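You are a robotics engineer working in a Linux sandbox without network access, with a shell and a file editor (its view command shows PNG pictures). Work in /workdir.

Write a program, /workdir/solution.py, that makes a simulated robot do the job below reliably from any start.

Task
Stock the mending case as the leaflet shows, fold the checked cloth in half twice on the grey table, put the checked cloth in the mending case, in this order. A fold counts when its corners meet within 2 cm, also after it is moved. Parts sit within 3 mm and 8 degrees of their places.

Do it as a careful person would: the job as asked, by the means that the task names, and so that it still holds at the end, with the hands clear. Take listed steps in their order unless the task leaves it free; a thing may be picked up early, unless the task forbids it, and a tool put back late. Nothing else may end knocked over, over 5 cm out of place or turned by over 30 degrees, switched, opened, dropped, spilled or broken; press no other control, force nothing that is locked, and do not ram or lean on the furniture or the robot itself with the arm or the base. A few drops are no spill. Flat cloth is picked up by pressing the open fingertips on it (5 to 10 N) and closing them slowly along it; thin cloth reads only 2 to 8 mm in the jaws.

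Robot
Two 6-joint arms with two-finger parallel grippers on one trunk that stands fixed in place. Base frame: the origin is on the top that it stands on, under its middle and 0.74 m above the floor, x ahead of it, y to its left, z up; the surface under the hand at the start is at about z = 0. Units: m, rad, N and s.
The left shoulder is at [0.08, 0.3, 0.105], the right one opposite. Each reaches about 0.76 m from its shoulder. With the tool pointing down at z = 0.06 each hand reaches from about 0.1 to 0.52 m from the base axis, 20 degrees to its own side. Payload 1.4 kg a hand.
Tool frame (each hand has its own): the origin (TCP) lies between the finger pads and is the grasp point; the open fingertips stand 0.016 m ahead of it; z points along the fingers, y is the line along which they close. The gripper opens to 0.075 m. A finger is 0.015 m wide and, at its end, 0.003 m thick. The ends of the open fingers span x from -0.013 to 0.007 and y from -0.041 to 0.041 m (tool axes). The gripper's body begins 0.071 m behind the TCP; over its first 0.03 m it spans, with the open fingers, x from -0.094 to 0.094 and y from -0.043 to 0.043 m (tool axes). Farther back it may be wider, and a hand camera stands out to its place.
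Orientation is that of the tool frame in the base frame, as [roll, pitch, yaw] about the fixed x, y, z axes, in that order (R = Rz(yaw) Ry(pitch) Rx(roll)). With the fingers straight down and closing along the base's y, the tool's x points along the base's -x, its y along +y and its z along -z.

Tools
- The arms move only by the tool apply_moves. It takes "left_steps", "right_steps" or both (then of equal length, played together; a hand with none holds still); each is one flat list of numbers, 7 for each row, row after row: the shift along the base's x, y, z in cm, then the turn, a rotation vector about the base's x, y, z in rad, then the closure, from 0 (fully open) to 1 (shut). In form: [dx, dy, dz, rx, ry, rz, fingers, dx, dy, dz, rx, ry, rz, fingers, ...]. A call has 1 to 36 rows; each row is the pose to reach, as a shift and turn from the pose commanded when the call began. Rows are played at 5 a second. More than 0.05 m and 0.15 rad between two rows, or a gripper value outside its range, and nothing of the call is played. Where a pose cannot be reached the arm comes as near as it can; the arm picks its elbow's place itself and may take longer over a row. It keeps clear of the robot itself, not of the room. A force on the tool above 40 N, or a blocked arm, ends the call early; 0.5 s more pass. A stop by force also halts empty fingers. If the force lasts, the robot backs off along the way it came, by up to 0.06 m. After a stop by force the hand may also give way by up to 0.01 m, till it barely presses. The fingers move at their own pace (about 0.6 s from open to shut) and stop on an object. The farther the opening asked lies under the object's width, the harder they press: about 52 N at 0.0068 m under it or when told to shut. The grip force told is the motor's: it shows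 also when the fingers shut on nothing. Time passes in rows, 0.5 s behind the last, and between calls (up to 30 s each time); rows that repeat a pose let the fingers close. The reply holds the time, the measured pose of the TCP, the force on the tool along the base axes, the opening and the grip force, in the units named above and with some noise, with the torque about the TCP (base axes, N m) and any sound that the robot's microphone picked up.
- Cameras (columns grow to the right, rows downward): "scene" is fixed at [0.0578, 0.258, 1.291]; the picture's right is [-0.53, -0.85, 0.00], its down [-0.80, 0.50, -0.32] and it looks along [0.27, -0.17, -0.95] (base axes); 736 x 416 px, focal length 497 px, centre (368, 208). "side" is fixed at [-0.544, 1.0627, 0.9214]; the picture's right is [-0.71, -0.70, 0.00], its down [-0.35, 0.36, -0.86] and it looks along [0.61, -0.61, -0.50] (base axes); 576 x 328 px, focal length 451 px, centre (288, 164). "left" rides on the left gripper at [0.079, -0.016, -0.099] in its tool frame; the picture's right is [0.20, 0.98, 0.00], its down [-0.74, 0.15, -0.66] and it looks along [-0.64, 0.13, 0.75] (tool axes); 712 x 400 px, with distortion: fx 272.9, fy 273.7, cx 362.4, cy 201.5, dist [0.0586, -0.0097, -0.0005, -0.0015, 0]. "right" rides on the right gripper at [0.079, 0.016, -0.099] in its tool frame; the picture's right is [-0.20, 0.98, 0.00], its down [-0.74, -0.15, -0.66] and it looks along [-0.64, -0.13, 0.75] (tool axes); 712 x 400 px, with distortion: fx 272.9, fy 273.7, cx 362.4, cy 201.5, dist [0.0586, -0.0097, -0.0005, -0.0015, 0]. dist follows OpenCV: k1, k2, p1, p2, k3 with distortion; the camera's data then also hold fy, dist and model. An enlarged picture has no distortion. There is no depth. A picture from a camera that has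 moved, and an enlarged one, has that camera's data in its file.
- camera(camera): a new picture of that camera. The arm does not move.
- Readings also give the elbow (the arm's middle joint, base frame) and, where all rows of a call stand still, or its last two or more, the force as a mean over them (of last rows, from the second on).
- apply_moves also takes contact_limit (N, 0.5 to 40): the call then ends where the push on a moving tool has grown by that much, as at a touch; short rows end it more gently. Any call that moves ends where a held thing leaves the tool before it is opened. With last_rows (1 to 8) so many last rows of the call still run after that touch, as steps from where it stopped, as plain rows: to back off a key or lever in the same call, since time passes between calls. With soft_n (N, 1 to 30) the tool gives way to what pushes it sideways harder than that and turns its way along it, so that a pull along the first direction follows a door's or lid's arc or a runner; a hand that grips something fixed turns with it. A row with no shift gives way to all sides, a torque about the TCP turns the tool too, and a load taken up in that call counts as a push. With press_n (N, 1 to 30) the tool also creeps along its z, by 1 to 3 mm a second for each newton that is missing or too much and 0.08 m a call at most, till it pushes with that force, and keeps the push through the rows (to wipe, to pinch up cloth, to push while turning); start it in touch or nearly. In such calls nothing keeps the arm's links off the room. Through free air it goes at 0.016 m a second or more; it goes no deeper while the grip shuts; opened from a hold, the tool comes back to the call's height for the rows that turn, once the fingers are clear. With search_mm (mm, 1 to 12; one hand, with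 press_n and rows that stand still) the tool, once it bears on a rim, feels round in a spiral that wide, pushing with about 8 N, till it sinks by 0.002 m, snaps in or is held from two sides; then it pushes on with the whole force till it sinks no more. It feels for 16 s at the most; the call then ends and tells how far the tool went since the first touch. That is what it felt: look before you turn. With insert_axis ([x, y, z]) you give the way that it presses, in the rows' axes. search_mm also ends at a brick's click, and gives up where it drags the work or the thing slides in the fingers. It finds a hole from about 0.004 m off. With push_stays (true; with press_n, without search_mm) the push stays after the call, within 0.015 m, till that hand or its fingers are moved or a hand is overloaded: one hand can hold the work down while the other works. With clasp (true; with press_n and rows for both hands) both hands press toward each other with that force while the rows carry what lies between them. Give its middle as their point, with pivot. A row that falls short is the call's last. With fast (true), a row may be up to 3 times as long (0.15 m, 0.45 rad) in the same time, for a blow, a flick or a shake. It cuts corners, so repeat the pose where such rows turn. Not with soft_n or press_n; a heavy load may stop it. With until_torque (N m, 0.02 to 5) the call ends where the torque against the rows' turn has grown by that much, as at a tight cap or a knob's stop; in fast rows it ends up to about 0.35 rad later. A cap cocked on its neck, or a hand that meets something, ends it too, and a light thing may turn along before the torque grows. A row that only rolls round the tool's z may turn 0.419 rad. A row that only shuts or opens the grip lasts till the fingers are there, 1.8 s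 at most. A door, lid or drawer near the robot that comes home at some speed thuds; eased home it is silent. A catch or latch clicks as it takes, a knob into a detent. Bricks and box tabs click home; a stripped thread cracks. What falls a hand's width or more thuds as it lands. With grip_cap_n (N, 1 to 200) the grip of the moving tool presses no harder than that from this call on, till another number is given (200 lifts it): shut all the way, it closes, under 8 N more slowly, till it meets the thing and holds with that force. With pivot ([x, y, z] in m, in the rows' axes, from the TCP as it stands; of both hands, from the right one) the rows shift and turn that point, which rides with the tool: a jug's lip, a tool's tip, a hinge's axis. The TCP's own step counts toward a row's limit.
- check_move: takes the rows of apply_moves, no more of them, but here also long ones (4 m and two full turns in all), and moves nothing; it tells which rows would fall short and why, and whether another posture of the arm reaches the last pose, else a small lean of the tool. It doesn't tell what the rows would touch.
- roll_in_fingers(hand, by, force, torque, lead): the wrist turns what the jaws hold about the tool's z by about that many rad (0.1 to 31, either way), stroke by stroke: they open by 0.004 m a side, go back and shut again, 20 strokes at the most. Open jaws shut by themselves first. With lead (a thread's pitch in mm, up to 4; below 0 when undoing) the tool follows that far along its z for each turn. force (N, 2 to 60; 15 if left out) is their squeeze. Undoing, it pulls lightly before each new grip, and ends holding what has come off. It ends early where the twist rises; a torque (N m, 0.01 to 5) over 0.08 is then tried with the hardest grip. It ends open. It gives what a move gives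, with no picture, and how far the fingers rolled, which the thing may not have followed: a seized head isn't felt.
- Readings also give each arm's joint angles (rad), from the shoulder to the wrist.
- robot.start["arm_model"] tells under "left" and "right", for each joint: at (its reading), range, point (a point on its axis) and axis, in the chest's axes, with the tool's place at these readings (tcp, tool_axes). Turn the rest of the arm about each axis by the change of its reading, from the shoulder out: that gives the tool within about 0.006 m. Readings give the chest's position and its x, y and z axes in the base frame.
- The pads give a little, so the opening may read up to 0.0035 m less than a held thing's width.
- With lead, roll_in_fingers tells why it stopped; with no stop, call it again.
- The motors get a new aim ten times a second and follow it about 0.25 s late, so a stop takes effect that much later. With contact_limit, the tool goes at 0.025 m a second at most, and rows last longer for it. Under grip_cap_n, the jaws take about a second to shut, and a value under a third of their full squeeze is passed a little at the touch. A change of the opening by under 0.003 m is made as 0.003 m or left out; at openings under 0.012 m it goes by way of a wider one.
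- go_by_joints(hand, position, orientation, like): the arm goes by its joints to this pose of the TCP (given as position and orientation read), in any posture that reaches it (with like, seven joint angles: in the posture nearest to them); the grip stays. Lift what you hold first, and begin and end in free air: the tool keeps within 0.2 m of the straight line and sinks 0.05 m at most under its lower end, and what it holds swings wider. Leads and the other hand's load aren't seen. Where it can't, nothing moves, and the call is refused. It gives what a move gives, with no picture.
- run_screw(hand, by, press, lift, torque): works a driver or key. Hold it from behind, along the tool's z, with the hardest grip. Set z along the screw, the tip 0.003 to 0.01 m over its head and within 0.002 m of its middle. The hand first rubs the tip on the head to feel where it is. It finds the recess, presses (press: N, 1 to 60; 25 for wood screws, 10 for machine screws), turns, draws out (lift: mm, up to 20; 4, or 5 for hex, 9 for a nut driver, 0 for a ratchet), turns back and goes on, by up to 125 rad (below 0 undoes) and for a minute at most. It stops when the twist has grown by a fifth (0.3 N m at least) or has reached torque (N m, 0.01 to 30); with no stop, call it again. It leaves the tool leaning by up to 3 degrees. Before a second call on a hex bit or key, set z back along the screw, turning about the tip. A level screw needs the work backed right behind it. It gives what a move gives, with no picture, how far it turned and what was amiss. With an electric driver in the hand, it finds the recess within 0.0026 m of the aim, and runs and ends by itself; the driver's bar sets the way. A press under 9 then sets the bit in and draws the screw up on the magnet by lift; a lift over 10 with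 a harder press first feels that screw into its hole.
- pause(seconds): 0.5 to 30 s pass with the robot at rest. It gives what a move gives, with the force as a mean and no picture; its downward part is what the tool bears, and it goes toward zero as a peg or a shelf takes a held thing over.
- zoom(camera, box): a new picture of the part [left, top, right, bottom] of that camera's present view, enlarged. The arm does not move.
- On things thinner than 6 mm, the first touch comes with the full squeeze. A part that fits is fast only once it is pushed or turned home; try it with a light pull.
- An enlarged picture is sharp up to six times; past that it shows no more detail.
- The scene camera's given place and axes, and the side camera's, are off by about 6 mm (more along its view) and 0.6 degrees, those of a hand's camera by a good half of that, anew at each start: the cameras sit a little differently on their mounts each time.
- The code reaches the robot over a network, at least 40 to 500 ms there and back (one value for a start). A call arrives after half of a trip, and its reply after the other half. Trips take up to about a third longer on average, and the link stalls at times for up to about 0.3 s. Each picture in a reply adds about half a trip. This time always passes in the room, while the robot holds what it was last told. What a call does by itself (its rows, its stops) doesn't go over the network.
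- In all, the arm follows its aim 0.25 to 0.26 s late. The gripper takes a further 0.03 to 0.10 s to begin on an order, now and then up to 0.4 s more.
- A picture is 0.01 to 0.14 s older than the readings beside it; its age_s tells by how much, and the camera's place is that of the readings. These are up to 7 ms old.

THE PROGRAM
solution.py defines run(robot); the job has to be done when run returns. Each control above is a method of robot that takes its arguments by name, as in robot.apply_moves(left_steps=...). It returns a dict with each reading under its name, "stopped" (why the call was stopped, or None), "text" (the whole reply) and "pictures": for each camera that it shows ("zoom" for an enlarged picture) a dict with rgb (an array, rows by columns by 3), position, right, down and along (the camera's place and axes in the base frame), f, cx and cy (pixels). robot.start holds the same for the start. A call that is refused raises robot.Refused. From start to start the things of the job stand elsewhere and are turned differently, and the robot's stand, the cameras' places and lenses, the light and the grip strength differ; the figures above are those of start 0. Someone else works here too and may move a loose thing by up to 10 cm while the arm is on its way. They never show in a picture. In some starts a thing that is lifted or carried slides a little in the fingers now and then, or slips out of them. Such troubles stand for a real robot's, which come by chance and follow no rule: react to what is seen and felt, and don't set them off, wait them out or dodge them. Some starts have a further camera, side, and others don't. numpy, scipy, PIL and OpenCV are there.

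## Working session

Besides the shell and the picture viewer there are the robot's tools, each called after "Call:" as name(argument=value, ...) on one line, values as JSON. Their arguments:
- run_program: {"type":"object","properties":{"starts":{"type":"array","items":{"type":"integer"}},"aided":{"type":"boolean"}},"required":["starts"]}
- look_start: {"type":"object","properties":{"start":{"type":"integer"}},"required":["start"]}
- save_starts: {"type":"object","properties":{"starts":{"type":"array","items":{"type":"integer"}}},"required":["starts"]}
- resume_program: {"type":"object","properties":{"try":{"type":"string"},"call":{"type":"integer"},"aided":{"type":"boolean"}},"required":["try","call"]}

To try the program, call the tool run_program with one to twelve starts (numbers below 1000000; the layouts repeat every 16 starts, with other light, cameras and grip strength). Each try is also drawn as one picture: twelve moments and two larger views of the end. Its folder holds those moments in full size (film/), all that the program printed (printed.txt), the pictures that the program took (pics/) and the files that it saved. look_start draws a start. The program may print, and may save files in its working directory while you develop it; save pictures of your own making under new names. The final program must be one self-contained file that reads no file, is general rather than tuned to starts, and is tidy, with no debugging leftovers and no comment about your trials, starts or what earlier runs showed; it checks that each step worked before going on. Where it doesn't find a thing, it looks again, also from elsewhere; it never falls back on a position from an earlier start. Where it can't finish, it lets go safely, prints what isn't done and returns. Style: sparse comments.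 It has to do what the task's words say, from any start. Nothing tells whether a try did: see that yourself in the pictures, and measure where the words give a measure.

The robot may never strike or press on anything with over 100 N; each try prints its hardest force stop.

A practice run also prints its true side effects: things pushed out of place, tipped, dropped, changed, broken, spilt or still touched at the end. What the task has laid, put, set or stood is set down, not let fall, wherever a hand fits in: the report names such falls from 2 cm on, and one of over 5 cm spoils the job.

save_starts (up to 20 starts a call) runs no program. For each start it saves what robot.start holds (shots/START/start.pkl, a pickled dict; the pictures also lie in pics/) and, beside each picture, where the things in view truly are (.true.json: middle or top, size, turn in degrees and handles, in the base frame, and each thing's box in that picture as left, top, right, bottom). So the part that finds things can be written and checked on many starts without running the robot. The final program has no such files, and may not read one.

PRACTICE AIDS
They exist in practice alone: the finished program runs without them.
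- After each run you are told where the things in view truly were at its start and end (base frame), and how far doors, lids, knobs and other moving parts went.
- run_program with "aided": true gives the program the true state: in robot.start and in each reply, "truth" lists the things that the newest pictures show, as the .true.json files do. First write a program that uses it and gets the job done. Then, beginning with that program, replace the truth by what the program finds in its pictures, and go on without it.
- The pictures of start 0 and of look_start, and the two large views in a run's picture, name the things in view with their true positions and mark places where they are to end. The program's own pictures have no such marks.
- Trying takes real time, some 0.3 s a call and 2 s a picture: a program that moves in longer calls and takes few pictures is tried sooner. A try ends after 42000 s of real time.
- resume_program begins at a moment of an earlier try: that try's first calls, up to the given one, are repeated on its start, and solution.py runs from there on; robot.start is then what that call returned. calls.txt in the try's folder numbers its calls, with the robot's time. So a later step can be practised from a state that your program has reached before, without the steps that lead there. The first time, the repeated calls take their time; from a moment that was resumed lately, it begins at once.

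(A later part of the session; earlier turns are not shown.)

View /workdir/v/a.png

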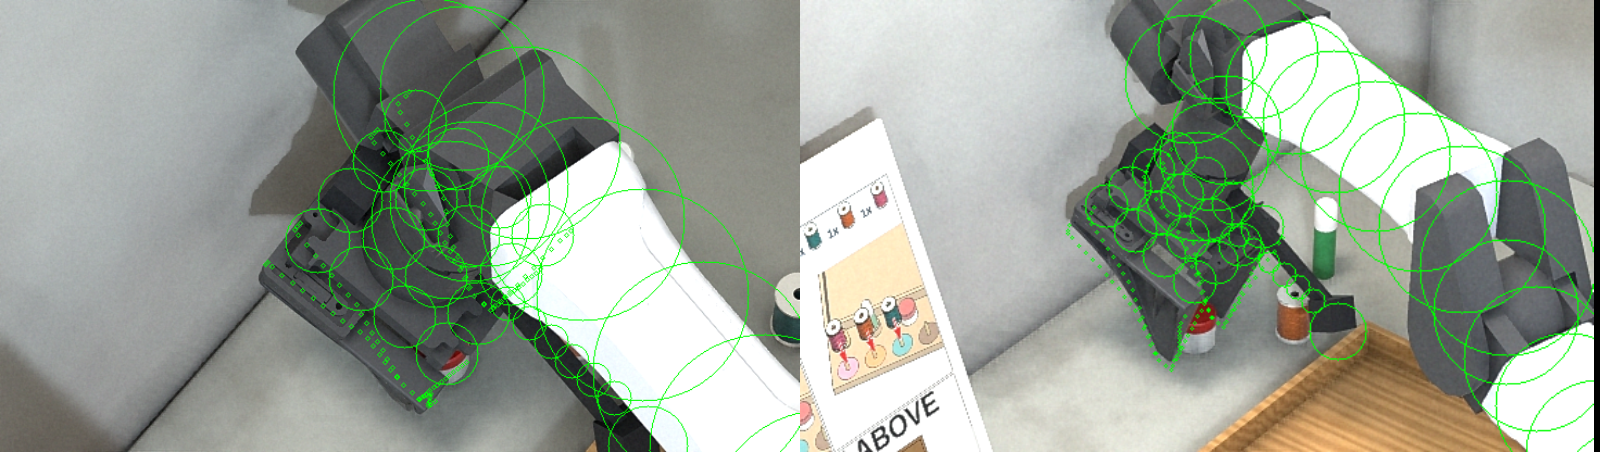

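```bash
cd /workdir && cat > t25.py <<'E'
from devlib import *
st=state('014_start6/state_thim.pkl'); arm=st.arm; print(place(st.rig.left.tool),st.rig.left.joints)
for s in (0,5,12,14): print(state(f'014_start{s}/state_thim.pkl').rig.left.joints)
st=state('014_start13/state_thim.pkl'); arm=st.arm; print(place(st.room.table),place(st.room.case))
st.room.parts=[p for p in st.room.parts if p.name!='thimble']
foot=np.array([.654,-.297,0])+place(st.room.case)-[.211,-.292,0]
for lean in (.6,.7,.75,.8,.85,.9):
    turns=span(1.2,.2); M=hand_down(heading(arm.outward(foot))+turns,lean); T=pose(foot+(.012+TIP-PINCH[2])*Z-M@PINCH,M); print(lean,(arm.clearance(T,.033)*1000).round())
E
python3 t25.py; W=170 ./lg 014_start6 "^(14[3-9]|15[0-9]|16[0-9]|17[0-9]|180) " | head -20;  ./lg 014_start5 "on rim|PECKS" | cut -d' ' -f3- | tr '\n' ' ' | sed 's/on rim//g' | cut -c1-700;echo; ./lg 014_start0 "on rim|PECKS" | cut -d' ' -f3- | tr '\n' ' ' | sed 's/on rim//g' | cut -c1-700
```

```text
[ 0.2604 -0.0583  0.1683] [-1.0536  0.1151  0.0914 -0.887  -0.0124 -0.0108]
[ 1.0616 -0.8984  0.3474 -0.442   0.0117  0.0139]
[-1.031  -0.8993  0.3643 -0.4402  0.0238  0.0158]
[-1.6636 -0.8943  0.3546 -0.4347 -0.0212 -0.0033]
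[-1.5076 -0.8991  0.364  -0.463  -0.0031  0.0005]
[ 0.297 -0.088  0.   ] [ 0.218 -0.302  0.   ]
0.6 [-1000. -1000. -1000. -1000.   -32.   -27.   -20.   -27.   -32. -1000. -1000. -1000. -1000.]
0.7 [-1000. -1000.   -28.   -27.   -23.   -17.   -10.   -17.   -23.   -27.   -28. -1000. -1000.]
0.75 [-1000. -1000.   -25.   -22.   -18.   -12.    -5.   -12.   -18.   -22.   -25. -1000. -1000.]
0.8 [-1000. -1000.   -21.   -18.   -13.    -7.    -8.    -8.   -13.   -18.   -21. -1000. -1000.]
0.85 [-1000. -1000.   -17.   -13.    -8.   -14.   -15.   -15.   -15.   -13.   -17. -1000. -1000.]
0.9 [-1000.   -19.   -13.    -9.    -4.   -17.   -20.   -20.   -19.    -9.   -13.   -16. -1000.]
144 191s SEATED pin pot[290.7 -156.3 4.9][0. -0. 1.]0.73 [-0.0998 0.1763 -0.0754]
144 191s STATE tape
147 194s inspected tape measure[542. -318.1 0. ][0. 0. 1.]0.87 [tape measure[545. -322.1 0. ][0. 0. 1.]0.39, needle tube[521. -332.1 0. ][0. 0. 1.]0.21]
154 202s noted tape measure[542. -317.1 0. ][0. 0. 1.]0.86
157 207s inspected tape measure[542. -317.1 0. ][0. 0. 1.]0.86 [tape measure[542. -320.1 0. ][0. 0. 1.]0.44]
169 229s noted tape measure[542. -317.1 0. ][0. 0. 1.]0.86
172 232s inspected tape measure[542. -317.1 0. ][0. 0. 1.]0.86 [tape measure[546. -317.1 0. ][0. 0. 1.]0.91]
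172 232s grasp 16.1 [-0.0345 0.98 -0.7858 -0.3756 -0.0077 0.0001] lean 0.2 0.028
177 237s sighted tape measure[546. -317.1 0. ][0. 0. 1.]0.91 tape measure[542. -319.1 0. ][0. 0. 1.]0.92 tape measure[542.5 -319.2 -1.5][0. -0. 1.]0.93
180 242s sighted tape measure[542.5 -319.2 -1.5][0. 0. 1.]0.91 tape measure[550.5 -323.2 -5.5][0. 0. 1.]0.37 tape measure[550.6 -323.1 -6.3][0. 0. 1.]0.34
180 242s LOST tape measure[542.5 -319.2 -1.5][0. 0. 1.]0.91
180 242s TROUBLE tape measure it is no longer where it was
PECKS pin pot 1 PECKS tape measure 1  [3.0652 2.2844 -0.3 ]  [0.2268 0.4923 -0.3 ]  [-1.7446 -0.4003 -0.3 ]  [1.4247 0.3314 -0.3 ]  [-0.401 -0.4077 -0.3 ]  [-1.7554 -1.1936 -0.3 ]  [0.0566 0.8971 -0.3 ]  [1.5701 1.2923 -0.3 ]  [-0.6913 -0.4236 -0.3 ]  [1.0203 -0.33 -0.3 ]  [-2.6639 0.0896 -0.3 ] PECKS thimble 12 PECKS needle tube 1 PECKS teal 1 PECKS orange 1  [0.9039 3.0174 -0.3 ] PECKS pink 2 PECKS grey 1  [1.7969 0.7779 -0.3 ] PECKS brown 2 

PECKS pin pot 1  [1.8869 1.2999 -0.3 ] PECKS tape measure 2 PECKS thimble 1 PECKS needle tube 1 PECKS teal 1  [1.6122 1.4183 -0.3 ]  [-1.4764 0.6661 -0.3 ]  [-2.2142 0.2327 -0.3 ]  [3.6 -1. -0.3]  [2.2753 -0.3193 -0.3 ]  [-1.3065 0.6875 -0.3 ] PECKS orange 7 PECKS pink 1  [2.7865 1.7184 -0.3 ]  [-4. 0.5 -0.3]  [3.3 -0.4 -0.3]  [-3.6 -0.3 -0.3]  [3.9 -0.6 -0.3] PECKS grey 6 PECKS brown 1 
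```

```bash
cd /workdir && sed -n '/STATE grey/,/STATE brow/p' runs/014_start0/log.txt | grep -E "move|in case" | tr -s ' ' | sed -E 's/ gap.*//; s/ off \[[^]]*\]//; s/ [0-9]+s / /' | tail -27 | cut -c1-120; python3 sv.py 014_start6 4 450 147 157 177 180
```

```text
377 move r 16 [ 258.5 -232. 82.4] F [1.5, 0.1, 1.1]
379 in case grey[ -0.9 -90.9 51.8][ 0.01 -0. 1. ]0.89 drift [-0.3168 -0.465 0.4751]
380 move r 11 [ 258. -233.3 68. ] F [-2.1, -0.5, 0.3]
382 in case grey[ -1.5 -91.3 37.3][0.01 0. 1. ]0.88 drift [ 0.0904 -1.3002 0.2802]
383 move r 11 [ 258.6 -231.2 66.3] F [0.1, 0.3, -0.4]
384 move r 12 [ 260.9 -230.2 64.4] F [-2.0, 0.1, 4.2]
386 in case grey[ 1.9 -88.2 34.3][-0.01 -0. 1. ]0.89 drift [-0.0385 -1.3069 0.323 ]
387 move r 11 [ 256.9 -232.7 67.5] F [-1.9, 0.8, -0.5]
388 move r 12 [ 258.1 -231.4 61.7] F [-1.2, -0.4, 0.0]
390 in case grey[ -0.4 -89.8 31.3][-0.01 -0. 1. ]0.86 drift [-0.1763 -0.9447 0.2913]
391 move r 11 [ 260. -232.8 66.8] F [0.0, 0.2, -0.7]
392 move r 12 [ 261.6 -232.1 64.8] F [-2.1, -0.7, 3.9]
394 in case grey[ 2.5 -90.3 34.2][-0.01 -0. 1. ]0.89 drift [-0.1378 -1.0836 0.3683]
395 move r 11 [ 257.9 -233.3 67.9] F [0.1, 0.2, -1.1]
396 move r 12 [ 258.9 -232.6 61.7] F [-0.4, -0.1, 1.3]
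398 in case grey[ -0.2 -90.6 31.4][-0. -0. 1.]0.88 drift [-0.0254 -1.3517 0.1979]
399 move r 11 [ 260. -232.3 66.8] F [-0.7, -1.3, -0.6]
400 move r 12 [ 262.1 -232.7 64.6] F [-2.0, -0.3, 2.4]
402 in case grey[ 3. -90.5 34.3][-0.01 -0. 1. ]0.90 drift [ 0.3011 -1.3089 0.1939]
403 move r 11 [ 256.3 -232.8 66.1] F [0.0, -0.3, -0.8]
404 move r 12 [ 258.7 -231.6 60.6] F [1.3, 0.6, -0.2]
406 in case grey[ -0.4 -90.4 30.1][-0. 0. 1.]0.87 drift [-0.1562 -0.2693 0.2317]
407 move r 14 [ 259. -231.5 41.6] F [-0.3, 0.7, 2.0]
409 in case grey[ 0.1 -89.7 11.3][-0. 0. 1.]0.89 drift [-0.0423 -1.0275 0.2508]
410 move r 2 [ 258.9 -231.7 41.8] F [0.9, 0.4, -1.0]
411 move r 5 [ 258.7 -231.6 42.2] F [-0.8, -0.5, -1.0]
412 move r 7 [ 229.9 -232.7 86.1] F [0.9, -0.2, -1.3]
```

View /workdir/v/a.png

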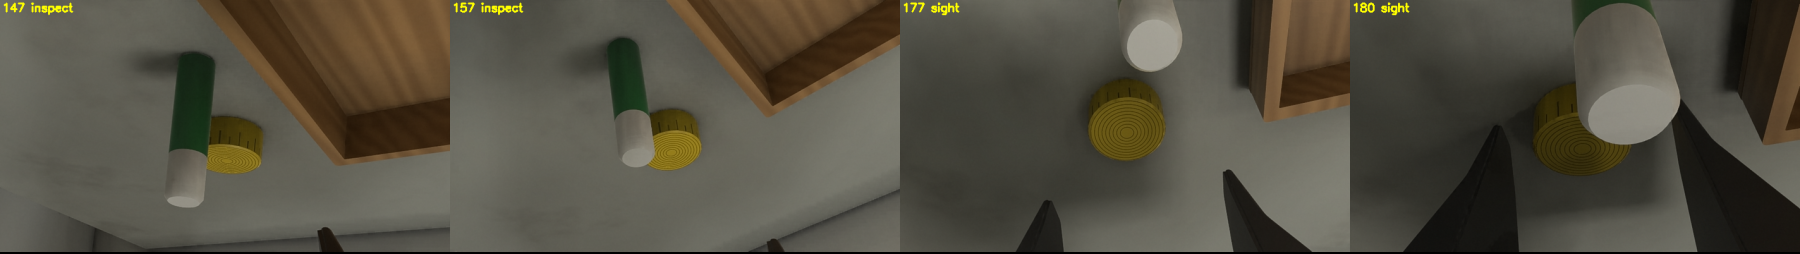

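```bash
cd /workdir && cat > t26.py <<'E'
from devlib import *
ims=[]
for run,cx in (('014_start3',.211),('014_start13',.211),('014_start9',.261),('014_start0',.261)):
    V=[m for m in runviews(run) if m['who'][-1] in('pick','search') and m['camera']=='right']; m=max(V,key=lambda m:m['tool'][0,3]); v=load(m)
    y=m['tool'][1,3]; xs=np.arange(.53,.43,-.0005)
    for v in (v,load([m for m in runviews(run) if m['who'][-1]=='search' and m['camera']=='scene'][1])):
        P=grid(xs+m['case'][0,3],np.arange(y+.11,y-.11,-.0005)[:440],[0]); im=np.clip(lookup(v.rgb,v.project(P)).reshape(len(xs),-1,3)[...,::-1]*1.5,0,255).astype(np.uint8).copy()[:200]
        for x,c in ((.477,(0,255,0)),(m['table'][0,3]+.39-m['case'][0,3],(0,0,255))): cv2.line(im,(0,int((.53-x)*2000)),(60,int((.53-x)*2000)),c,1)
        ims.append(im)
cv2.imwrite('v/a.png',np.vstack([np.hstack(ims[::2]),np.hstack(ims[1::2])]))
E
python3 t26.py
```

```text
(no output)
```

View /workdir/v/a.png

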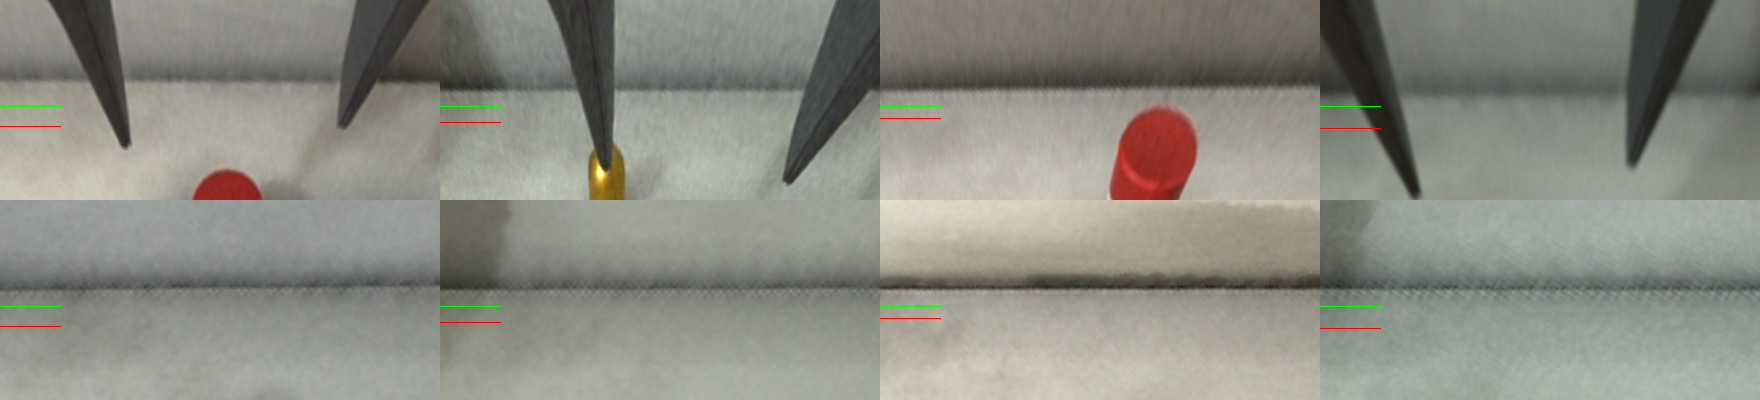

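```bash
cd /workdir && ls && wc -l src/* && cat src/1_geometry.py
```

```text
build.py
devlib.py
dims.py
ed.py
lg
mont.py
old
pics
runs
shots
sm.py
solution.py
src
start0
sv.py
t1.py
t10.py
t11.py
t12.py
t13.py
t14.py
t15.py
t16.py
t17.py
t18.py
t19.py
t2.py
t20.py
t21.py
t22.py
t23.py
t24.py
t25.py
t26.py
t3.py
t4.py
t5.py
t6.py
t7.py
t8.py
t9.py
tt.py
v
x
  185 src/1_geometry.py
  292 src/2_vision.py
  130 src/3_room.py
  195 src/4_parts.py
  412 src/5_robot.py
  327 src/6_stock.py
   49 src/dev_hooks.py
 1590 total
"""Stock the mending case, fold the checked cloth twice and lay it in the case."""
from contextlib import suppress
from itertools import product

import cv2
import numpy as np
from scipy.optimize import least_squares, linear_sum_assignment
from scipy.spatial.transform import Rotation, Slerp

PI = np.pi
X, Y, Z = np.eye(3)


class Trouble(Exception):
    """A step did not work."""


class Stopped(Trouble):
    """The robot broke off a move."""


# ---------------------------------------------------------------- geometry

def norm(v):
    return np.linalg.norm(v, axis=-1)


def unit(v):
    return v / np.maximum(norm(v), 1e-9)[..., None]


def rot(vector):
    return Rotation.from_rotvec(vector).as_matrix()


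def rotvec(matrix):
    return Rotation.from_matrix(matrix[..., :3, :3]).as_rotvec()


def pose(position, matrix=np.eye(3)):
    position = np.asarray(position, float)
    frame = np.zeros(np.broadcast_shapes(position.shape[:-1], matrix.shape[:-2]) + (4, 4))
    frame[..., :3, :3], frame[..., :3, 3], frame[..., 3, 3] = matrix[..., :3, :3], position, 1
    return frame


def place(frame):
    return frame[..., :3, 3]


def apply(frame, points):
    points = np.asarray(points, float)
    if frame.ndim == 2:
        return points @ frame[:3, :3].T + place(frame)
    return points @ frame[:, :3, :3].swapaxes(1, 2) + place(frame)[:, None]


def inverse(frame):
    return np.linalg.inv(frame)


def shifted(frame, by):
    return pose(by) @ frame


def backed(tools, distance):
    return tools @ pose(-distance * Z)


def nudged(frame, change):
    return pose(place(frame) + change[:3], rot(change[3:6]) @ frame[:3, :3])


def flat(v):
    return v * [1, 1, 0]


def heading(v):
    return np.arctan2(v[..., 1], v[..., 0])


def grid(*axes):
    return np.stack(np.meshgrid(*axes, indexing='ij'), -1).reshape(-1, len(axes)).astype(float)


def span(reach, step):
    return np.arange(-round(reach / step), round(reach / step) + 1) * step


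def line(start, end, step=.02, turn=.1, rows=1):
    """Poses on the straight way from start (left out) to end."""
    change = np.r_[place(end) - place(start), rotvec(end @ inverse(start))]
    rows = int(np.ceil(max(norm(change[:3]) / step, norm(change[3:]) / turn, rows)))
    return [nudged(start, change * (i + 1) / rows) for i in range(rows)]


# -------------------------------------------------------------- kinematics

ROOTS = {'left': pose([.06, .3, .105]), 'right': pose([.06, -.3, .105])}
DOWN = np.diag([-1., 1., -1.])
WRIST = np.array([-.044, 0, -.1663])
CAMERA = pose([.078, .017, -.0997], rot([-.5154, -.632, 1.6906]))
TIP = .016
OPEN = .075
LOWER = np.array([-2.583, -1.536, -1.536, -3.107, -1.536, -2.059])
UPPER = np.array([2.583, 2.059, 1.483, -.035, 1.536, 2.059])


def hand_down(yaw, lean=0.):
    """Fingers down, camera looking along yaw; a positive lean points them ahead."""
    return rot(np.multiply.outer(yaw, Z)) @ rot(-np.multiply.outer(lean, Y)) @ DOWN


def links(root, joints):
    """Frames of upper arm, forearm, wrist and tool for rows of joint angles."""
    def turn(i, axis):
        return rot(np.multiply.outer(joints[..., i], axis))
    upper = root @ pose(0 * Z, turn(0, Z)) @ pose([.02, 0, 0], turn(1, Y))
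    fore = upper @ pose([0, 0, .264], turn(2, Y))
    wrist = fore @ pose([.245, 0, .06], turn(3, Y))
    tool = wrist @ pose([0, 0, -.074], turn(4, -X) @ turn(5, -Z) @ DOWN) @ pose(-WRIST)
    return upper, fore, wrist, tool


def forward(root, joints):
    return links(root, joints)[3]


def backward(root, tool):
    """Joint angles for tool poses; NaN where the arm is too short."""
    tool = inverse(root) @ tool
    wrist = place(tool) + tool[..., :3, :3] @ WRIST
    swing = heading(wrist)
    rest = rot(-np.multiply.outer(swing, Z)) @ tool[..., :3, :3] @ DOWN
    pitch = np.arctan2(rest[..., 0, 2], rest[..., 2, 2])
    bend = np.arcsin(np.clip(rest[..., 1, 2], -1, 1))
    roll = -np.arctan2(rest[..., 1, 0], rest[..., 1, 1])
    out = norm(flat(wrist)) - .02 + .074 * np.sin(pitch)
    up = wrist[..., 2] + .074 * np.cos(pitch)
    fore = np.hypot(.245, .06)
    cosine = (out ** 2 + up ** 2 - .264 ** 2 - fore ** 2) / (2 * .264 * fore)
    fold = np.where(abs(cosine) < 1, np.arccos(np.clip(cosine, -1, 1)), np.nan)
    shoulder = np.arctan2(out, up) - np.arctan2(fore * np.sin(fold), .264 + fore * np.cos(fold))
    elbow = fold - np.arctan2(.245, .06)
    return np.stack([swing, shoulder, elbow, pitch - shoulder - elbow, bend, roll], -1)


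def sag(joints):
    """How far the joints give under the arm's weight, unseen by the motors."""
    upper, fore, hand = np.cumsum(joints[..., 1:4], -1).T
    wrist = -1.42 * np.sin(hand)
    elbow = wrist + 1.28 * np.sin(fore) + 4.38 * np.cos(fore)
    return np.array([elbow + 7.44 * np.sin(upper), elbow, wrist]).T * [.0008, .0008, .009] @ np.eye(6)[1:4]


def in_range(joints, margin=.015):
    bent = joints[..., 2] > -1.15 + 2 * margin
    return ((joints > LOWER + margin) & (joints < UPPER - margin)).all(-1) & bent


def finger_thickness(z):
    return np.interp(z, [-.055, -.014, TIP], [.028, .007, .003])


FINGER = np.array([[.007, -.066], [.007, TIP], [-.005, TIP], [-.049, -.027], [-.097, -.049],
                   [-.097, -.066]])


def finger_balls(gap):
    """Balls (x, y, z, radius) along the rims of both fingers, in the tool frame."""
    rim = np.vstack([np.linspace(a, b, int(norm(b - a) / .007) + 1, endpoint=False)
                     for a, b in zip(FINGER[:-1], FINGER[1:])])
    inset = np.c_[np.clip(rim[:, 0], -.094, .0055), np.minimum(rim[:, 1], TIP - .0015)]
    return np.array([[x, side * (gap / 2 + y), z, .0015] for x, z in inset for side in (1, -1)
                     for y in (.0015, finger_thickness(z) - .0015)])


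HAND_BALLS = np.vstack([
    grid(np.linspace(-.083, -.005, 4), np.linspace(-.038, .038, 4), [-.079], [.015]),
    grid([-.044], [0], [-.11, -.14, -.166], [.036]),
    grid(np.linspace(0, .065, 6), [.013], [-.112], [.008]),
    [[.091, .019, -.111, .019]]])
LINK_BALLS = (grid([0], [0], np.linspace(0, .264, 9), [.042]),
              np.linspace([0, 0, .03, .05], [.245, 0, .06, .04], 7),
              np.array([[.045, 0, -.074, .042], [.035, 0, -.03, .035]]))
```

```bash
cd /workdir && cat src/2_vision.py src/3_room.py
```

```text
# ---------------------------------------------------------------- pictures

TABLE_TINT = np.array([-.015, -.07])
# log(R/G) and log(B/G) in neutral light, their tolerances, and brightness against the table
COLOURS = {
    'wood': (.26, -.43, .13, .2, .3, 2.5),
    'pink disc': (.6, .16, .2, .16, .3, 2.5),
    'orange disc': (.58, -.7, .16, .28, .3, 2.5),
    'teal disc': (-.65, -.06, .35, .14, .2, 2),
    'brown disc': (.38, -.28, .12, .2, .15, .7),
    'grey disc': (-.02, -.02, .12, .12, .25, 1.3),
    'pink': (.58, .16, .36, .18, .15, 1.8),
    'orange': (.6, -.66, .24, .42, .15, 1.8),
    'teal': (-.62, -.02, .45, .15, .1, 1.5),
    'brown': (.24, -.19, .2, .19, .1, .75),
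    'grey': (-.05, .01, .08, .09, .2, .85),
    'red': (1.25, -.15, .6, .28, .1, 2),
    'yellow': (.13, -1.25, .09, .75, .3, 2.5),
    'gold': (.26, -1.25, .1, .6, .15, 1.6),
    'green': (-.72, -.53, .4, .28, .1, 1.5),
    'white': (0, -.06, .13, .17, .9, 5),
    'clear': (0, -.05, .15, .15, .55, 5),
    'blue': (-.6, .5, .55, .32, .2, 2),
}


def blur(image, sigma):
    return cv2.GaussianBlur(image, (0, 0), sigma)


def lookup(image, pixels):
    spots = pixels.reshape(-1, 2).astype(np.float32)
    padded = np.vstack([spots, np.zeros((1024 - len(spots) % 1024, 2), np.float32)])
    values = cv2.remap(image, padded.reshape(-1, 1024, 2), None, cv2.INTER_LINEAR,
                       borderMode=cv2.BORDER_REPLICATE)
    return values.reshape(len(padded), -1)[:len(spots)].reshape(pixels.shape[:-1] + image.shape[2:])


def tint(rgb):
    return np.log((rgb[..., ::2] + 3) / (rgb[..., 1:2] + 3))


def grey_of(rgb):
    """The colour of the unsaturated surroundings in a picture."""
    pixels = rgb[::4, ::4].reshape(-1, 3).astype(np.float32)
    dull = pixels[(norm(tint(pixels) - TABLE_TINT) < .27) & (pixels.mean(1) > .8 * pixels.mean())]
    return np.median(dull if len(dull) > 200 else pixels, 0)


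class View:
    """A picture without distortion, and where it was taken from."""

    def __init__(self, rgb, focal, centre, frame, cast, screens=()):
        self.rgb, self.focal, self.centre = rgb.astype(np.float32), focal, np.array(centre)
        self.frame, self.cast, self.screens = frame, cast, screens
        self.size = np.array(rgb.shape[1::-1])
        self.soft = blur(self.rgb, .8)
        self.level = grey_of(self.rgb).mean()
        self.maps = {}
        hidden = np.zeros(rgb.shape[:2], np.uint8)
        for corners in screens:
            hull = cv2.convexHull(self.project(corners, np.eye(4)).round().astype(np.int32))
            cv2.fillConvexPoly(hidden, hull, 1)
        self.free = 1 - cv2.dilate(hidden, np.ones((5, 5))).astype(np.float32)
        self.free[:3] = self.free[-3:] = self.free[:, :3] = self.free[:, -3:] = 0

    @property
    def eye(self):
        return place(self.frame)

    def project(self, points, frame=None):
        frame = self.frame if frame is None else frame
        local = (points - place(frame)) @ frame[:3, :3]
        return self.centre - .5 + self.focal * local[..., :2] / np.maximum(local[..., 2:], .005)

    def ground(self, pixels, height):
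        slopes = (pixels + .5 - self.centre) / self.focal
        rays = slopes @ self.frame[:3, :2].T + self.frame[:3, 2]
        return self.eye + rays * (height - self.eye[2]) / np.minimum(rays[..., 2:], -1e-3)

    def shows(self, pixels):
        return lookup(self.free, pixels) > .5

    def scale(self, points):
        """Pixels per metre."""
        return self.focal / np.maximum((points - self.eye) @ self.frame[:3, 2], .03)

    def reduced(self, factor):
        if factor > .8:
            return self
        rgb = cv2.resize(self.rgb, None, fx=factor, fy=factor, interpolation=cv2.INTER_AREA)
        return View(rgb, self.focal * factor, self.centre * factor, self.frame, self.cast, self.screens)

    def colour(self, name):
        if 'tint' not in self.maps:
            self.maps['tint'] = (tint(self.soft) - self.cast).astype(np.float32)
        if name not in self.maps:
            red, blue, red_room, blue_room, dark, bright = COLOURS[name]
            light = np.log(self.soft.mean(2) / self.level + .01)
            off = (((self.maps['tint'][..., 0] - red) / red_room) ** 2
                   + ((self.maps['tint'][..., 1] - blue) / blue_room) ** 2
                   + ((light - np.clip(light, np.log(dark), np.log(bright))) / .25) ** 2)
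            self.maps[name] = (1 / (1 + off ** 3)).astype(np.float32)
        return self.maps[name]

    def grain(self):
        """Direction of the colour edges as a doubled angle, fading out where they are weak."""
        if 'grain' not in self.maps:
            light = np.log(self.soft + 15)
            dx, dy = (cv2.Sobel(light, -1, *order) / 8 for order in ((1, 0), (0, 1)))
            sums = blur(np.dstack([(dx * dx - dy * dy).sum(2), 2 * (dx * dy).sum(2),
                                   (dx * dx + dy * dy).sum(2)]), .7)
            self.maps['grain'] = sums[..., :2] / (sums[..., 2:] + .03 ** 2)
        return self.maps['grain']

    def edges(self, points, tangents, reach, steps=None):
        """The edge nearest to each outline point: which were found, where, and their normals.

        steps holds the expected change of colour across each edge, zero where it is unknown.
        """
        pixels = self.project(points)
        along = unit(self.project(points + 1e-4 * tangents) - pixels)
        across = along[:, ::-1] * [-1, 1]
        reach = np.clip(reach * self.scale(points), 2, 24)[:, None]
        offsets = span(reach.max() + 2, .5)
        spots = pixels[:, None] + across[:, None] * offsets[:, None]
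        colours = sum(lookup(self.soft, spots + along[:, None] * k) for k in (-1.5, 0, 1.5)) / 3
        slopes, offsets = colours[:, 2:] - colours[:, :-2], offsets[1:-1]
        power = norm(slopes)
        if steps is not None:
            power = np.where(norm(steps)[:, None] > 0, (slopes * unit(steps)[:, None]).sum(2), power)
        before, peak, after = power[:, :-2], power[:, 1:-1], power[:, 2:]
        offsets = offsets[1:-1]
        merit = (np.minimum(peak, .12 * self.level) * (peak >= before) * (peak >= after)
                 * np.maximum(1 - .75 * (offsets / reach) ** 2, 0))
        best = np.arange(len(points)), merit.argmax(1)
        before, peak, after = before[best], peak[best], after[best]
        offset = offsets[best[1]] + .25 * (before - after) / np.minimum(before - 2 * peak + after, -1e-6)
        found = (merit[best] > .018 * self.level) & self.shows(pixels)
        return found, (pixels + across * offset[:, None])[found], across[found]


def ring(centre, radius, count):
    angles = np.arange(count) * 2 * PI / count
    out = np.c_[np.cos(angles), np.sin(angles), 0 * angles]
    return centre + radius * out, np.cross(Z, out)


def stretch(start, end, count):
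    points = np.linspace(start, end, count + 2)[1:-1]
    return points, np.tile(unit(np.subtract(end, start)), (count, 1))


def border(corners, count):
    sides = [stretch(a, b, count) for a, b in zip(corners, np.roll(corners, -1, 0))]
    return np.vstack([side[0] for side in sides]), np.vstack([side[1] for side in sides])


def rectangle(low_x, high_x, half_y, height):
    return np.array([[low_x, -half_y, height], [high_x, -half_y, height],
                     [high_x, half_y, height], [low_x, half_y, height]])


def planar(states):
    """Frames on the table from rows of x, y and yaw."""
    return pose(flat(states), rot(np.multiply.outer(states[..., 2], Z)))


def alignment(view, points, tangents):
    """How well the picture's edges run along an outline, point by point."""
    pixels = view.project(points)
    along = unit(view.project(points + 1e-4 * tangents) - pixels)
    grain = lookup(view.grain(), pixels)
    agreement = (grain[..., 0] * (along[..., 1] ** 2 - along[..., 0] ** 2)
                 - grain[..., 1] * 2 * along[..., 0] * along[..., 1])
    return agreement, view.shows(pixels)


# ---------------------------------------------------------------- the case

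# The case's frame lies on the table under the middle peg, with x towards the tray.
BOARD, WALL_TOP, TRAY_FLOOR = .011, .026, .005
CASE_FRONT, CASE_BACK, CASE_SIDE, TRAY_FRONT, WALL = -.023, .297, .117, .063, .006
TRAY_MIDDLE = np.array([.18, 0, TRAY_FLOOR])
THREADS = ('pink', 'orange', 'teal', 'brown', 'grey')
DISC_RGB = np.array([[165, 82, 110], [180, 95, 48], [52, 118, 112], [84, 56, 46], [88, 90, 90]])
WOOD_RGB = np.array([130, 93, 57])
# x, y, height of the mouth, height of the part's foot when home
SEATS = {name: (0, .09 - .045 * i, .034, BOARD) for i, name in enumerate(THREADS)}
SEATS.update({'pin pot': (.041, -.016, BOARD, .005), 'tape measure': (.041, -.084, BOARD, .005),
              'needle tube': (.042, .042, .023, .005), 'thimble': (.042, .09, .023, BOARD)})


def case_marks():
    """Edges on the case: points, tangents, colour steps, the side that hides them, importance."""
    marks = []

    def add(outline, step=0 * X, hidden_from=0 * X, main=False):
        marks.append(np.hstack([*outline, np.tile([*step, *hidden_from, main], (len(outline[0]), 1))]))

    for name, rgb in zip(THREADS, DISC_RGB):
        add(ring([0, SEATS[name][1], .0112], .01697, 48), WOOD_RGB - rgb, main=True)
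        add(ring([0, SEATS[name][1], .034], .00185, 8))
    for name, radius, count in (('pin pot', .01435, 30), ('tape measure', .01835, 36),
                                ('needle tube', .0113, 20), ('needle tube', .0082, 20),
                                ('thimble', .0046, 12)):
        add(ring(SEATS[name][:3], radius, count))
    board, tray = rectangle(CASE_FRONT, .05, CASE_SIDE, BOARD), rectangle(TRAY_FRONT, CASE_BACK, CASE_SIDE, WALL_TOP)
    for corners, i, count in ((board, 3, 36), (board, 0, 12), (board, 2, 12), (tray, 0, 30), (tray, 1, 24), (tray, 2, 30)):
        points, tangents = stretch(corners[i], corners[i - 3], count)
        outward = np.cross(tangents[0], Z)
        add((points, tangents), [-1, 0, 1], outward, True)
        add((flat(points), tangents), [-1, 0, 1], -outward, True)
    add(stretch(tray[3], tray[0], 30), -np.ones(3))
    add(stretch(tray[3] + WALL * X, tray[0] + WALL * X, 30), np.ones(3))
    return np.vstack(marks)


CASE_MARKS = case_marks()


def case_likeness(view, frames):
    """How well the picture's colours agree with a case at each of the frames."""
    def share(colour, points):
        pixels = view.project(apply(frames, points))
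        return np.where(view.shows(pixels), lookup(view.colour(colour), pixels), .25).mean(1)

    discs = [share(name + ' disc', ring([0, SEATS[name][1], BOARD], .012, 6)[0]) for name in THREADS]
    inside = np.vstack([border(rectangle(-.019, .28, .112, BOARD), 7)[0],
                        grid([.021, .06], np.linspace(-.1, .1, 5), [BOARD])])
    wood = share('wood', inside) - share('wood', border(rectangle(-.04, .33, .15, BOARD), 5)[0])
    return np.average([*discs, wood], 0, [1, 1, 1, 1, .4, 2])


def find_case(view):
    """The case's rough frame anywhere on the table, or None."""
    spots = grid(np.arange(-.1, .75, .008), np.arange(-.85, .85, .008), [BOARD])
    pixels = view.project(spots)
    states = []
    for name in ('teal', 'pink'):
        strength = lookup(view.colour(name + ' disc'), pixels) * view.shows(pixels)
        for spot, yaw in product(spots[np.argsort(-strength)[:40]], span(PI, .07)):
            states.append(flat(spot - rot(yaw * Z) @ Y * SEATS[name][1]) + yaw * Z)
    best = states[case_likeness(view, planar(np.array(states))).argmax()]
    frames = planar(best + grid(span(.012, .002), span(.012, .002), span(.08, .02)))
    merit = case_likeness(view, frames)
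    dev('case likeness', merit.max())  #D
    return frames[merit.argmax()] if merit.max() > .45 else None


def spot_case(view, case):
    """The case's rough frame in a view whose own frame may be some degrees off."""
    def frames(changes):
        return pose(view.eye + changes[..., :3], rot(changes[..., 3:])) @ pose(-view.eye) @ case

    random = np.random.default_rng(0)
    changes = random.normal(0, np.repeat([.015, .06], 3), (6000, 6))
    for _ in range(7):
        best = changes[np.argsort(-case_likeness(view, frames(changes)))[:40]]
        changes = random.multivariate_normal(best.mean(0), 1.5 * np.cov(best.T), 1200)
    return frames(best.mean(0))


def fit_case(view, case, doubt=.004, blockers=()):
    """The camera's frame in the case's frame, fitted to the case's edges; None if they don't fit."""
    local = inverse(case) @ view.frame
    given, guess = view.frame, local.copy()
    marks = CASE_MARKS[((place(local) - CASE_MARKS[:, :3]) * CASE_MARKS[:, 9:12]).sum(1) <= 0]
    for part in blockers:
        marks = marks[~part.hides(apply(case, marks[:, :3]), view.eye)]
    reaches = [r for r in (.012, .008, .005, .003) if r <= 2 * doubt] + [.002, .0012, .0008]
    for reach in reaches:
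        used = marks[marks[:, 12] > 0] if reach > .002 else marks
        view.frame = local
        shown = view.shows(view.project(used[:, :3])).sum()
        found, pixels, across = view.edges(used[:, :3], used[:, 3:6], reach, used[:, 6:9])
        noise = max(.4, reach * np.median(view.scale(used[:, :3])) / 4)
        view.frame = given
        if found.sum() < 40:
            return None

        def misses(change):
            frame = nudged(local, change)
            miss = ((view.project(used[found, :3], frame) - pixels) * across).sum(1)
            return np.r_[miss / noise, (place(frame) - place(guess)) / doubt]
        fit = least_squares(misses, np.zeros(6), loss='cauchy', x_scale=.003, max_nfev=15)
        local = nudged(local, fit.x)
    good = (abs(fit.fun[:-3]) * noise < .8).sum()
    dev('case fit', good, shown, level=2)  #D
    return local if good > max(60, .62 * shown) else None


# --------------------------------------------------------------- obstacles

def box_distance(points, low, high):
    beyond = np.maximum(np.subtract(low, points), points - high)
    return norm(np.maximum(beyond, 0)) + np.minimum(beyond.max(-1), 0)


def rod_distance(points, foot, axis, radius, length):
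    along = (points - foot) @ axis
    aside = np.sqrt(np.maximum(((points - foot) ** 2).sum(-1) - along ** 2, 0)) - radius
    beyond = np.maximum(-along, along - length)
    return (np.hypot(np.maximum(aside, 0), np.maximum(beyond, 0))
            + np.minimum(np.maximum(aside, beyond), 0))


def body_distance(points):
    """Distance to the robot's fixed parts."""
    near = [rod_distance(points, np.array([-.015, 0, 0]), Z, .05, .1),
            rod_distance(points, np.array([-.015, 0, .05]), unit(Z - .15 * X), .04, .9)]
    near += [box_distance(points - flat(place(root)), [-.036, -.1, 0], [.036, .1, .075]) for root in ROOTS.values()]
    return np.min(near, 0)


def self_clearance(side, joints, balls):
    """Room between a hand and the robot's body, its own shoulder and its upper arm."""
    frames = links(ROOTS[side], joints)
    shoulder = ROOTS[side] @ pose(0 * Z, rot(np.outer(joints[:, 0], Z)))
    points = [apply(frame, balls[:, :3]) for frame in
              (frames[3], inverse(shoulder) @ frames[3], inverse(frames[0]) @ frames[3])]
    near = [body_distance(points[0]),
            box_distance(points[1], [-.04, -.03, -.03], [.06, .03, .027]),
            box_distance(points[2], [-.044, -.026, -.03], [.044, .026, .264])]
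    return (np.min(near, 0) - balls[:, 3]).min(-1)


def case_distance(points):
    """Distance to the case, for points in its frame."""
    mirrored = np.stack([points[..., 0], abs(points[..., 1]), points[..., 2]], -1)
    boxes = [([CASE_FRONT, -1, 0], [TRAY_FRONT, CASE_SIDE, BOARD]),
             ([TRAY_FRONT, -1, 0], [CASE_BACK, CASE_SIDE, TRAY_FLOOR]),
             ([TRAY_FRONT, -1, 0], [TRAY_FRONT + WALL, CASE_SIDE, WALL_TOP]),
             ([CASE_BACK - WALL, -1, 0], [CASE_BACK, CASE_SIDE, WALL_TOP]),
             ([TRAY_FRONT, CASE_SIDE - WALL, 0], [CASE_BACK, CASE_SIDE, WALL_TOP])]
    radii = {'needle tube': .0115, 'thimble': .007, **dict.fromkeys(THREADS, .003)}
    return np.min([box_distance(mirrored, *box) for box in boxes]
                  + [rod_distance(points, flat(np.array(SEATS[name][:3])), Z, radius, SEATS[name][2])
                     for name, radius in radii.items()], 0)


TABLE_HALF = np.array([.39, .595, 0])
LEAFLET = np.array([[0, .21, 0], [0, -.21, 0], [.098, -.21, .285], [.098, .21, .285]])


def best_fitting(merit, *stages):
    """Grid search for x, y and yaw, each stage round the best of the one before."""
    best = np.zeros(3)
    for axes in stages:
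        states = best + grid(*axes)
        merits = np.concatenate([merit(planar(some)) for some in np.array_split(states, 20)])
        best = states[merits.argmax()]
    return planar(best), merits.max()


def find_table(view):
    points, tangents = border(rectangle(-TABLE_HALF[0], TABLE_HALF[0], TABLE_HALF[1], 0), 50)

    def merit(frames):
        agreement, shown = alignment(view, apply(frames, points), tangents)
        return (agreement * shown).mean(1)
    return best_fitting(merit, (np.arange(.15, .4, .005), span(.26, .005), [0]),
                        (span(.006, .002), span(.006, .002), span(.015, .005)))


def find_leaflet(view):
    points, tangents = border(LEAFLET, 14)
    inward = unit(np.cross(np.cross(tangents, LEAFLET.mean(0) - points), tangents))
    light = np.log(view.soft.mean(2) + 10)
    drawings = grid([.3], np.linspace(-.17, .17, 9), np.linspace(.04, .2, 5))
    drawings[:, 0] = drawings[:, 2] * LEAFLET[2, 0] / LEAFLET[2, 2]

    def merit(frames):
        inner, outer = (view.project(apply(frames, points + k * inward)) for k in (.004, -.008))
        step = np.clip((lookup(light, inner) - lookup(light, outer)) / .2, -1, 1)
        drawn = lookup(view.colour('wood') * view.free, view.project(apply(frames, drawings))).mean(1)
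        return (step * view.shows(outer)).mean(1) + np.minimum(drawn, .25)
    return best_fitting(merit, (np.arange(.4, .7, .007), span(.6, .012), span(.3, .04)),
                        (span(.008, .002), span(.012, .002), span(.04, .01)))


class Room:
    """What stands where, as far as it has been seen."""

    def __init__(self):
        self.table = self.leaflet = self.case = None
        self.parts = []

    def on_table(self, points, margin=0.):
        return (abs(apply(inverse(self.table), points)) < TABLE_HALF - margin)[..., :2].all(-1)

    def far_distance(self, points):
        """Distance to the leaflet and to the walls that may stand behind and beside the table."""
        local = apply(inverse(self.table), points)
        walls = np.minimum(TABLE_HALF[0] - local[..., 0], TABLE_HALF[1] + .035 - abs(local[..., 1]))
        if self.leaflet is None:
            return walls
        local = apply(inverse(self.leaflet), points)
        slope = unit(LEAFLET[2] - LEAFLET[1])
        local[..., 0] = local[..., 0] * slope[2] - local[..., 2] * slope[0]
        return np.minimum(walls, box_distance(local, [0, -.21, -1], [.15, .21, .29]))

    def distance(self, points, without=None):
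        near = self.far_distance(points)
        low = points[..., 2] < .12
        things = [part.distance(points[low]) for part in self.parts if part is not without]
        if self.case is not None:
            things.append(case_distance(apply(inverse(self.case), points[low])))
        near[low] = np.min([near[low]] + things, 0)
        return near

    def in_sight(self, part, eyes):
        """From which places nothing stands before the part."""
        rays = part.middle + unit(eyes - part.middle)[:, None] * np.arange(.02, .16, .01)[:, None]
        return np.minimum(self.distance(rays, part), body_distance(rays)).min(1) > .008

    def free_spots(self, step):
        spots = apply(self.table, grid(span(TABLE_HALF[0], step), span(TABLE_HALF[1], step), [0]))
        near = [self.far_distance(spots), body_distance(spots), case_distance(apply(inverse(self.case), spots))]
        return spots[np.min(near, 0) > .002]
```

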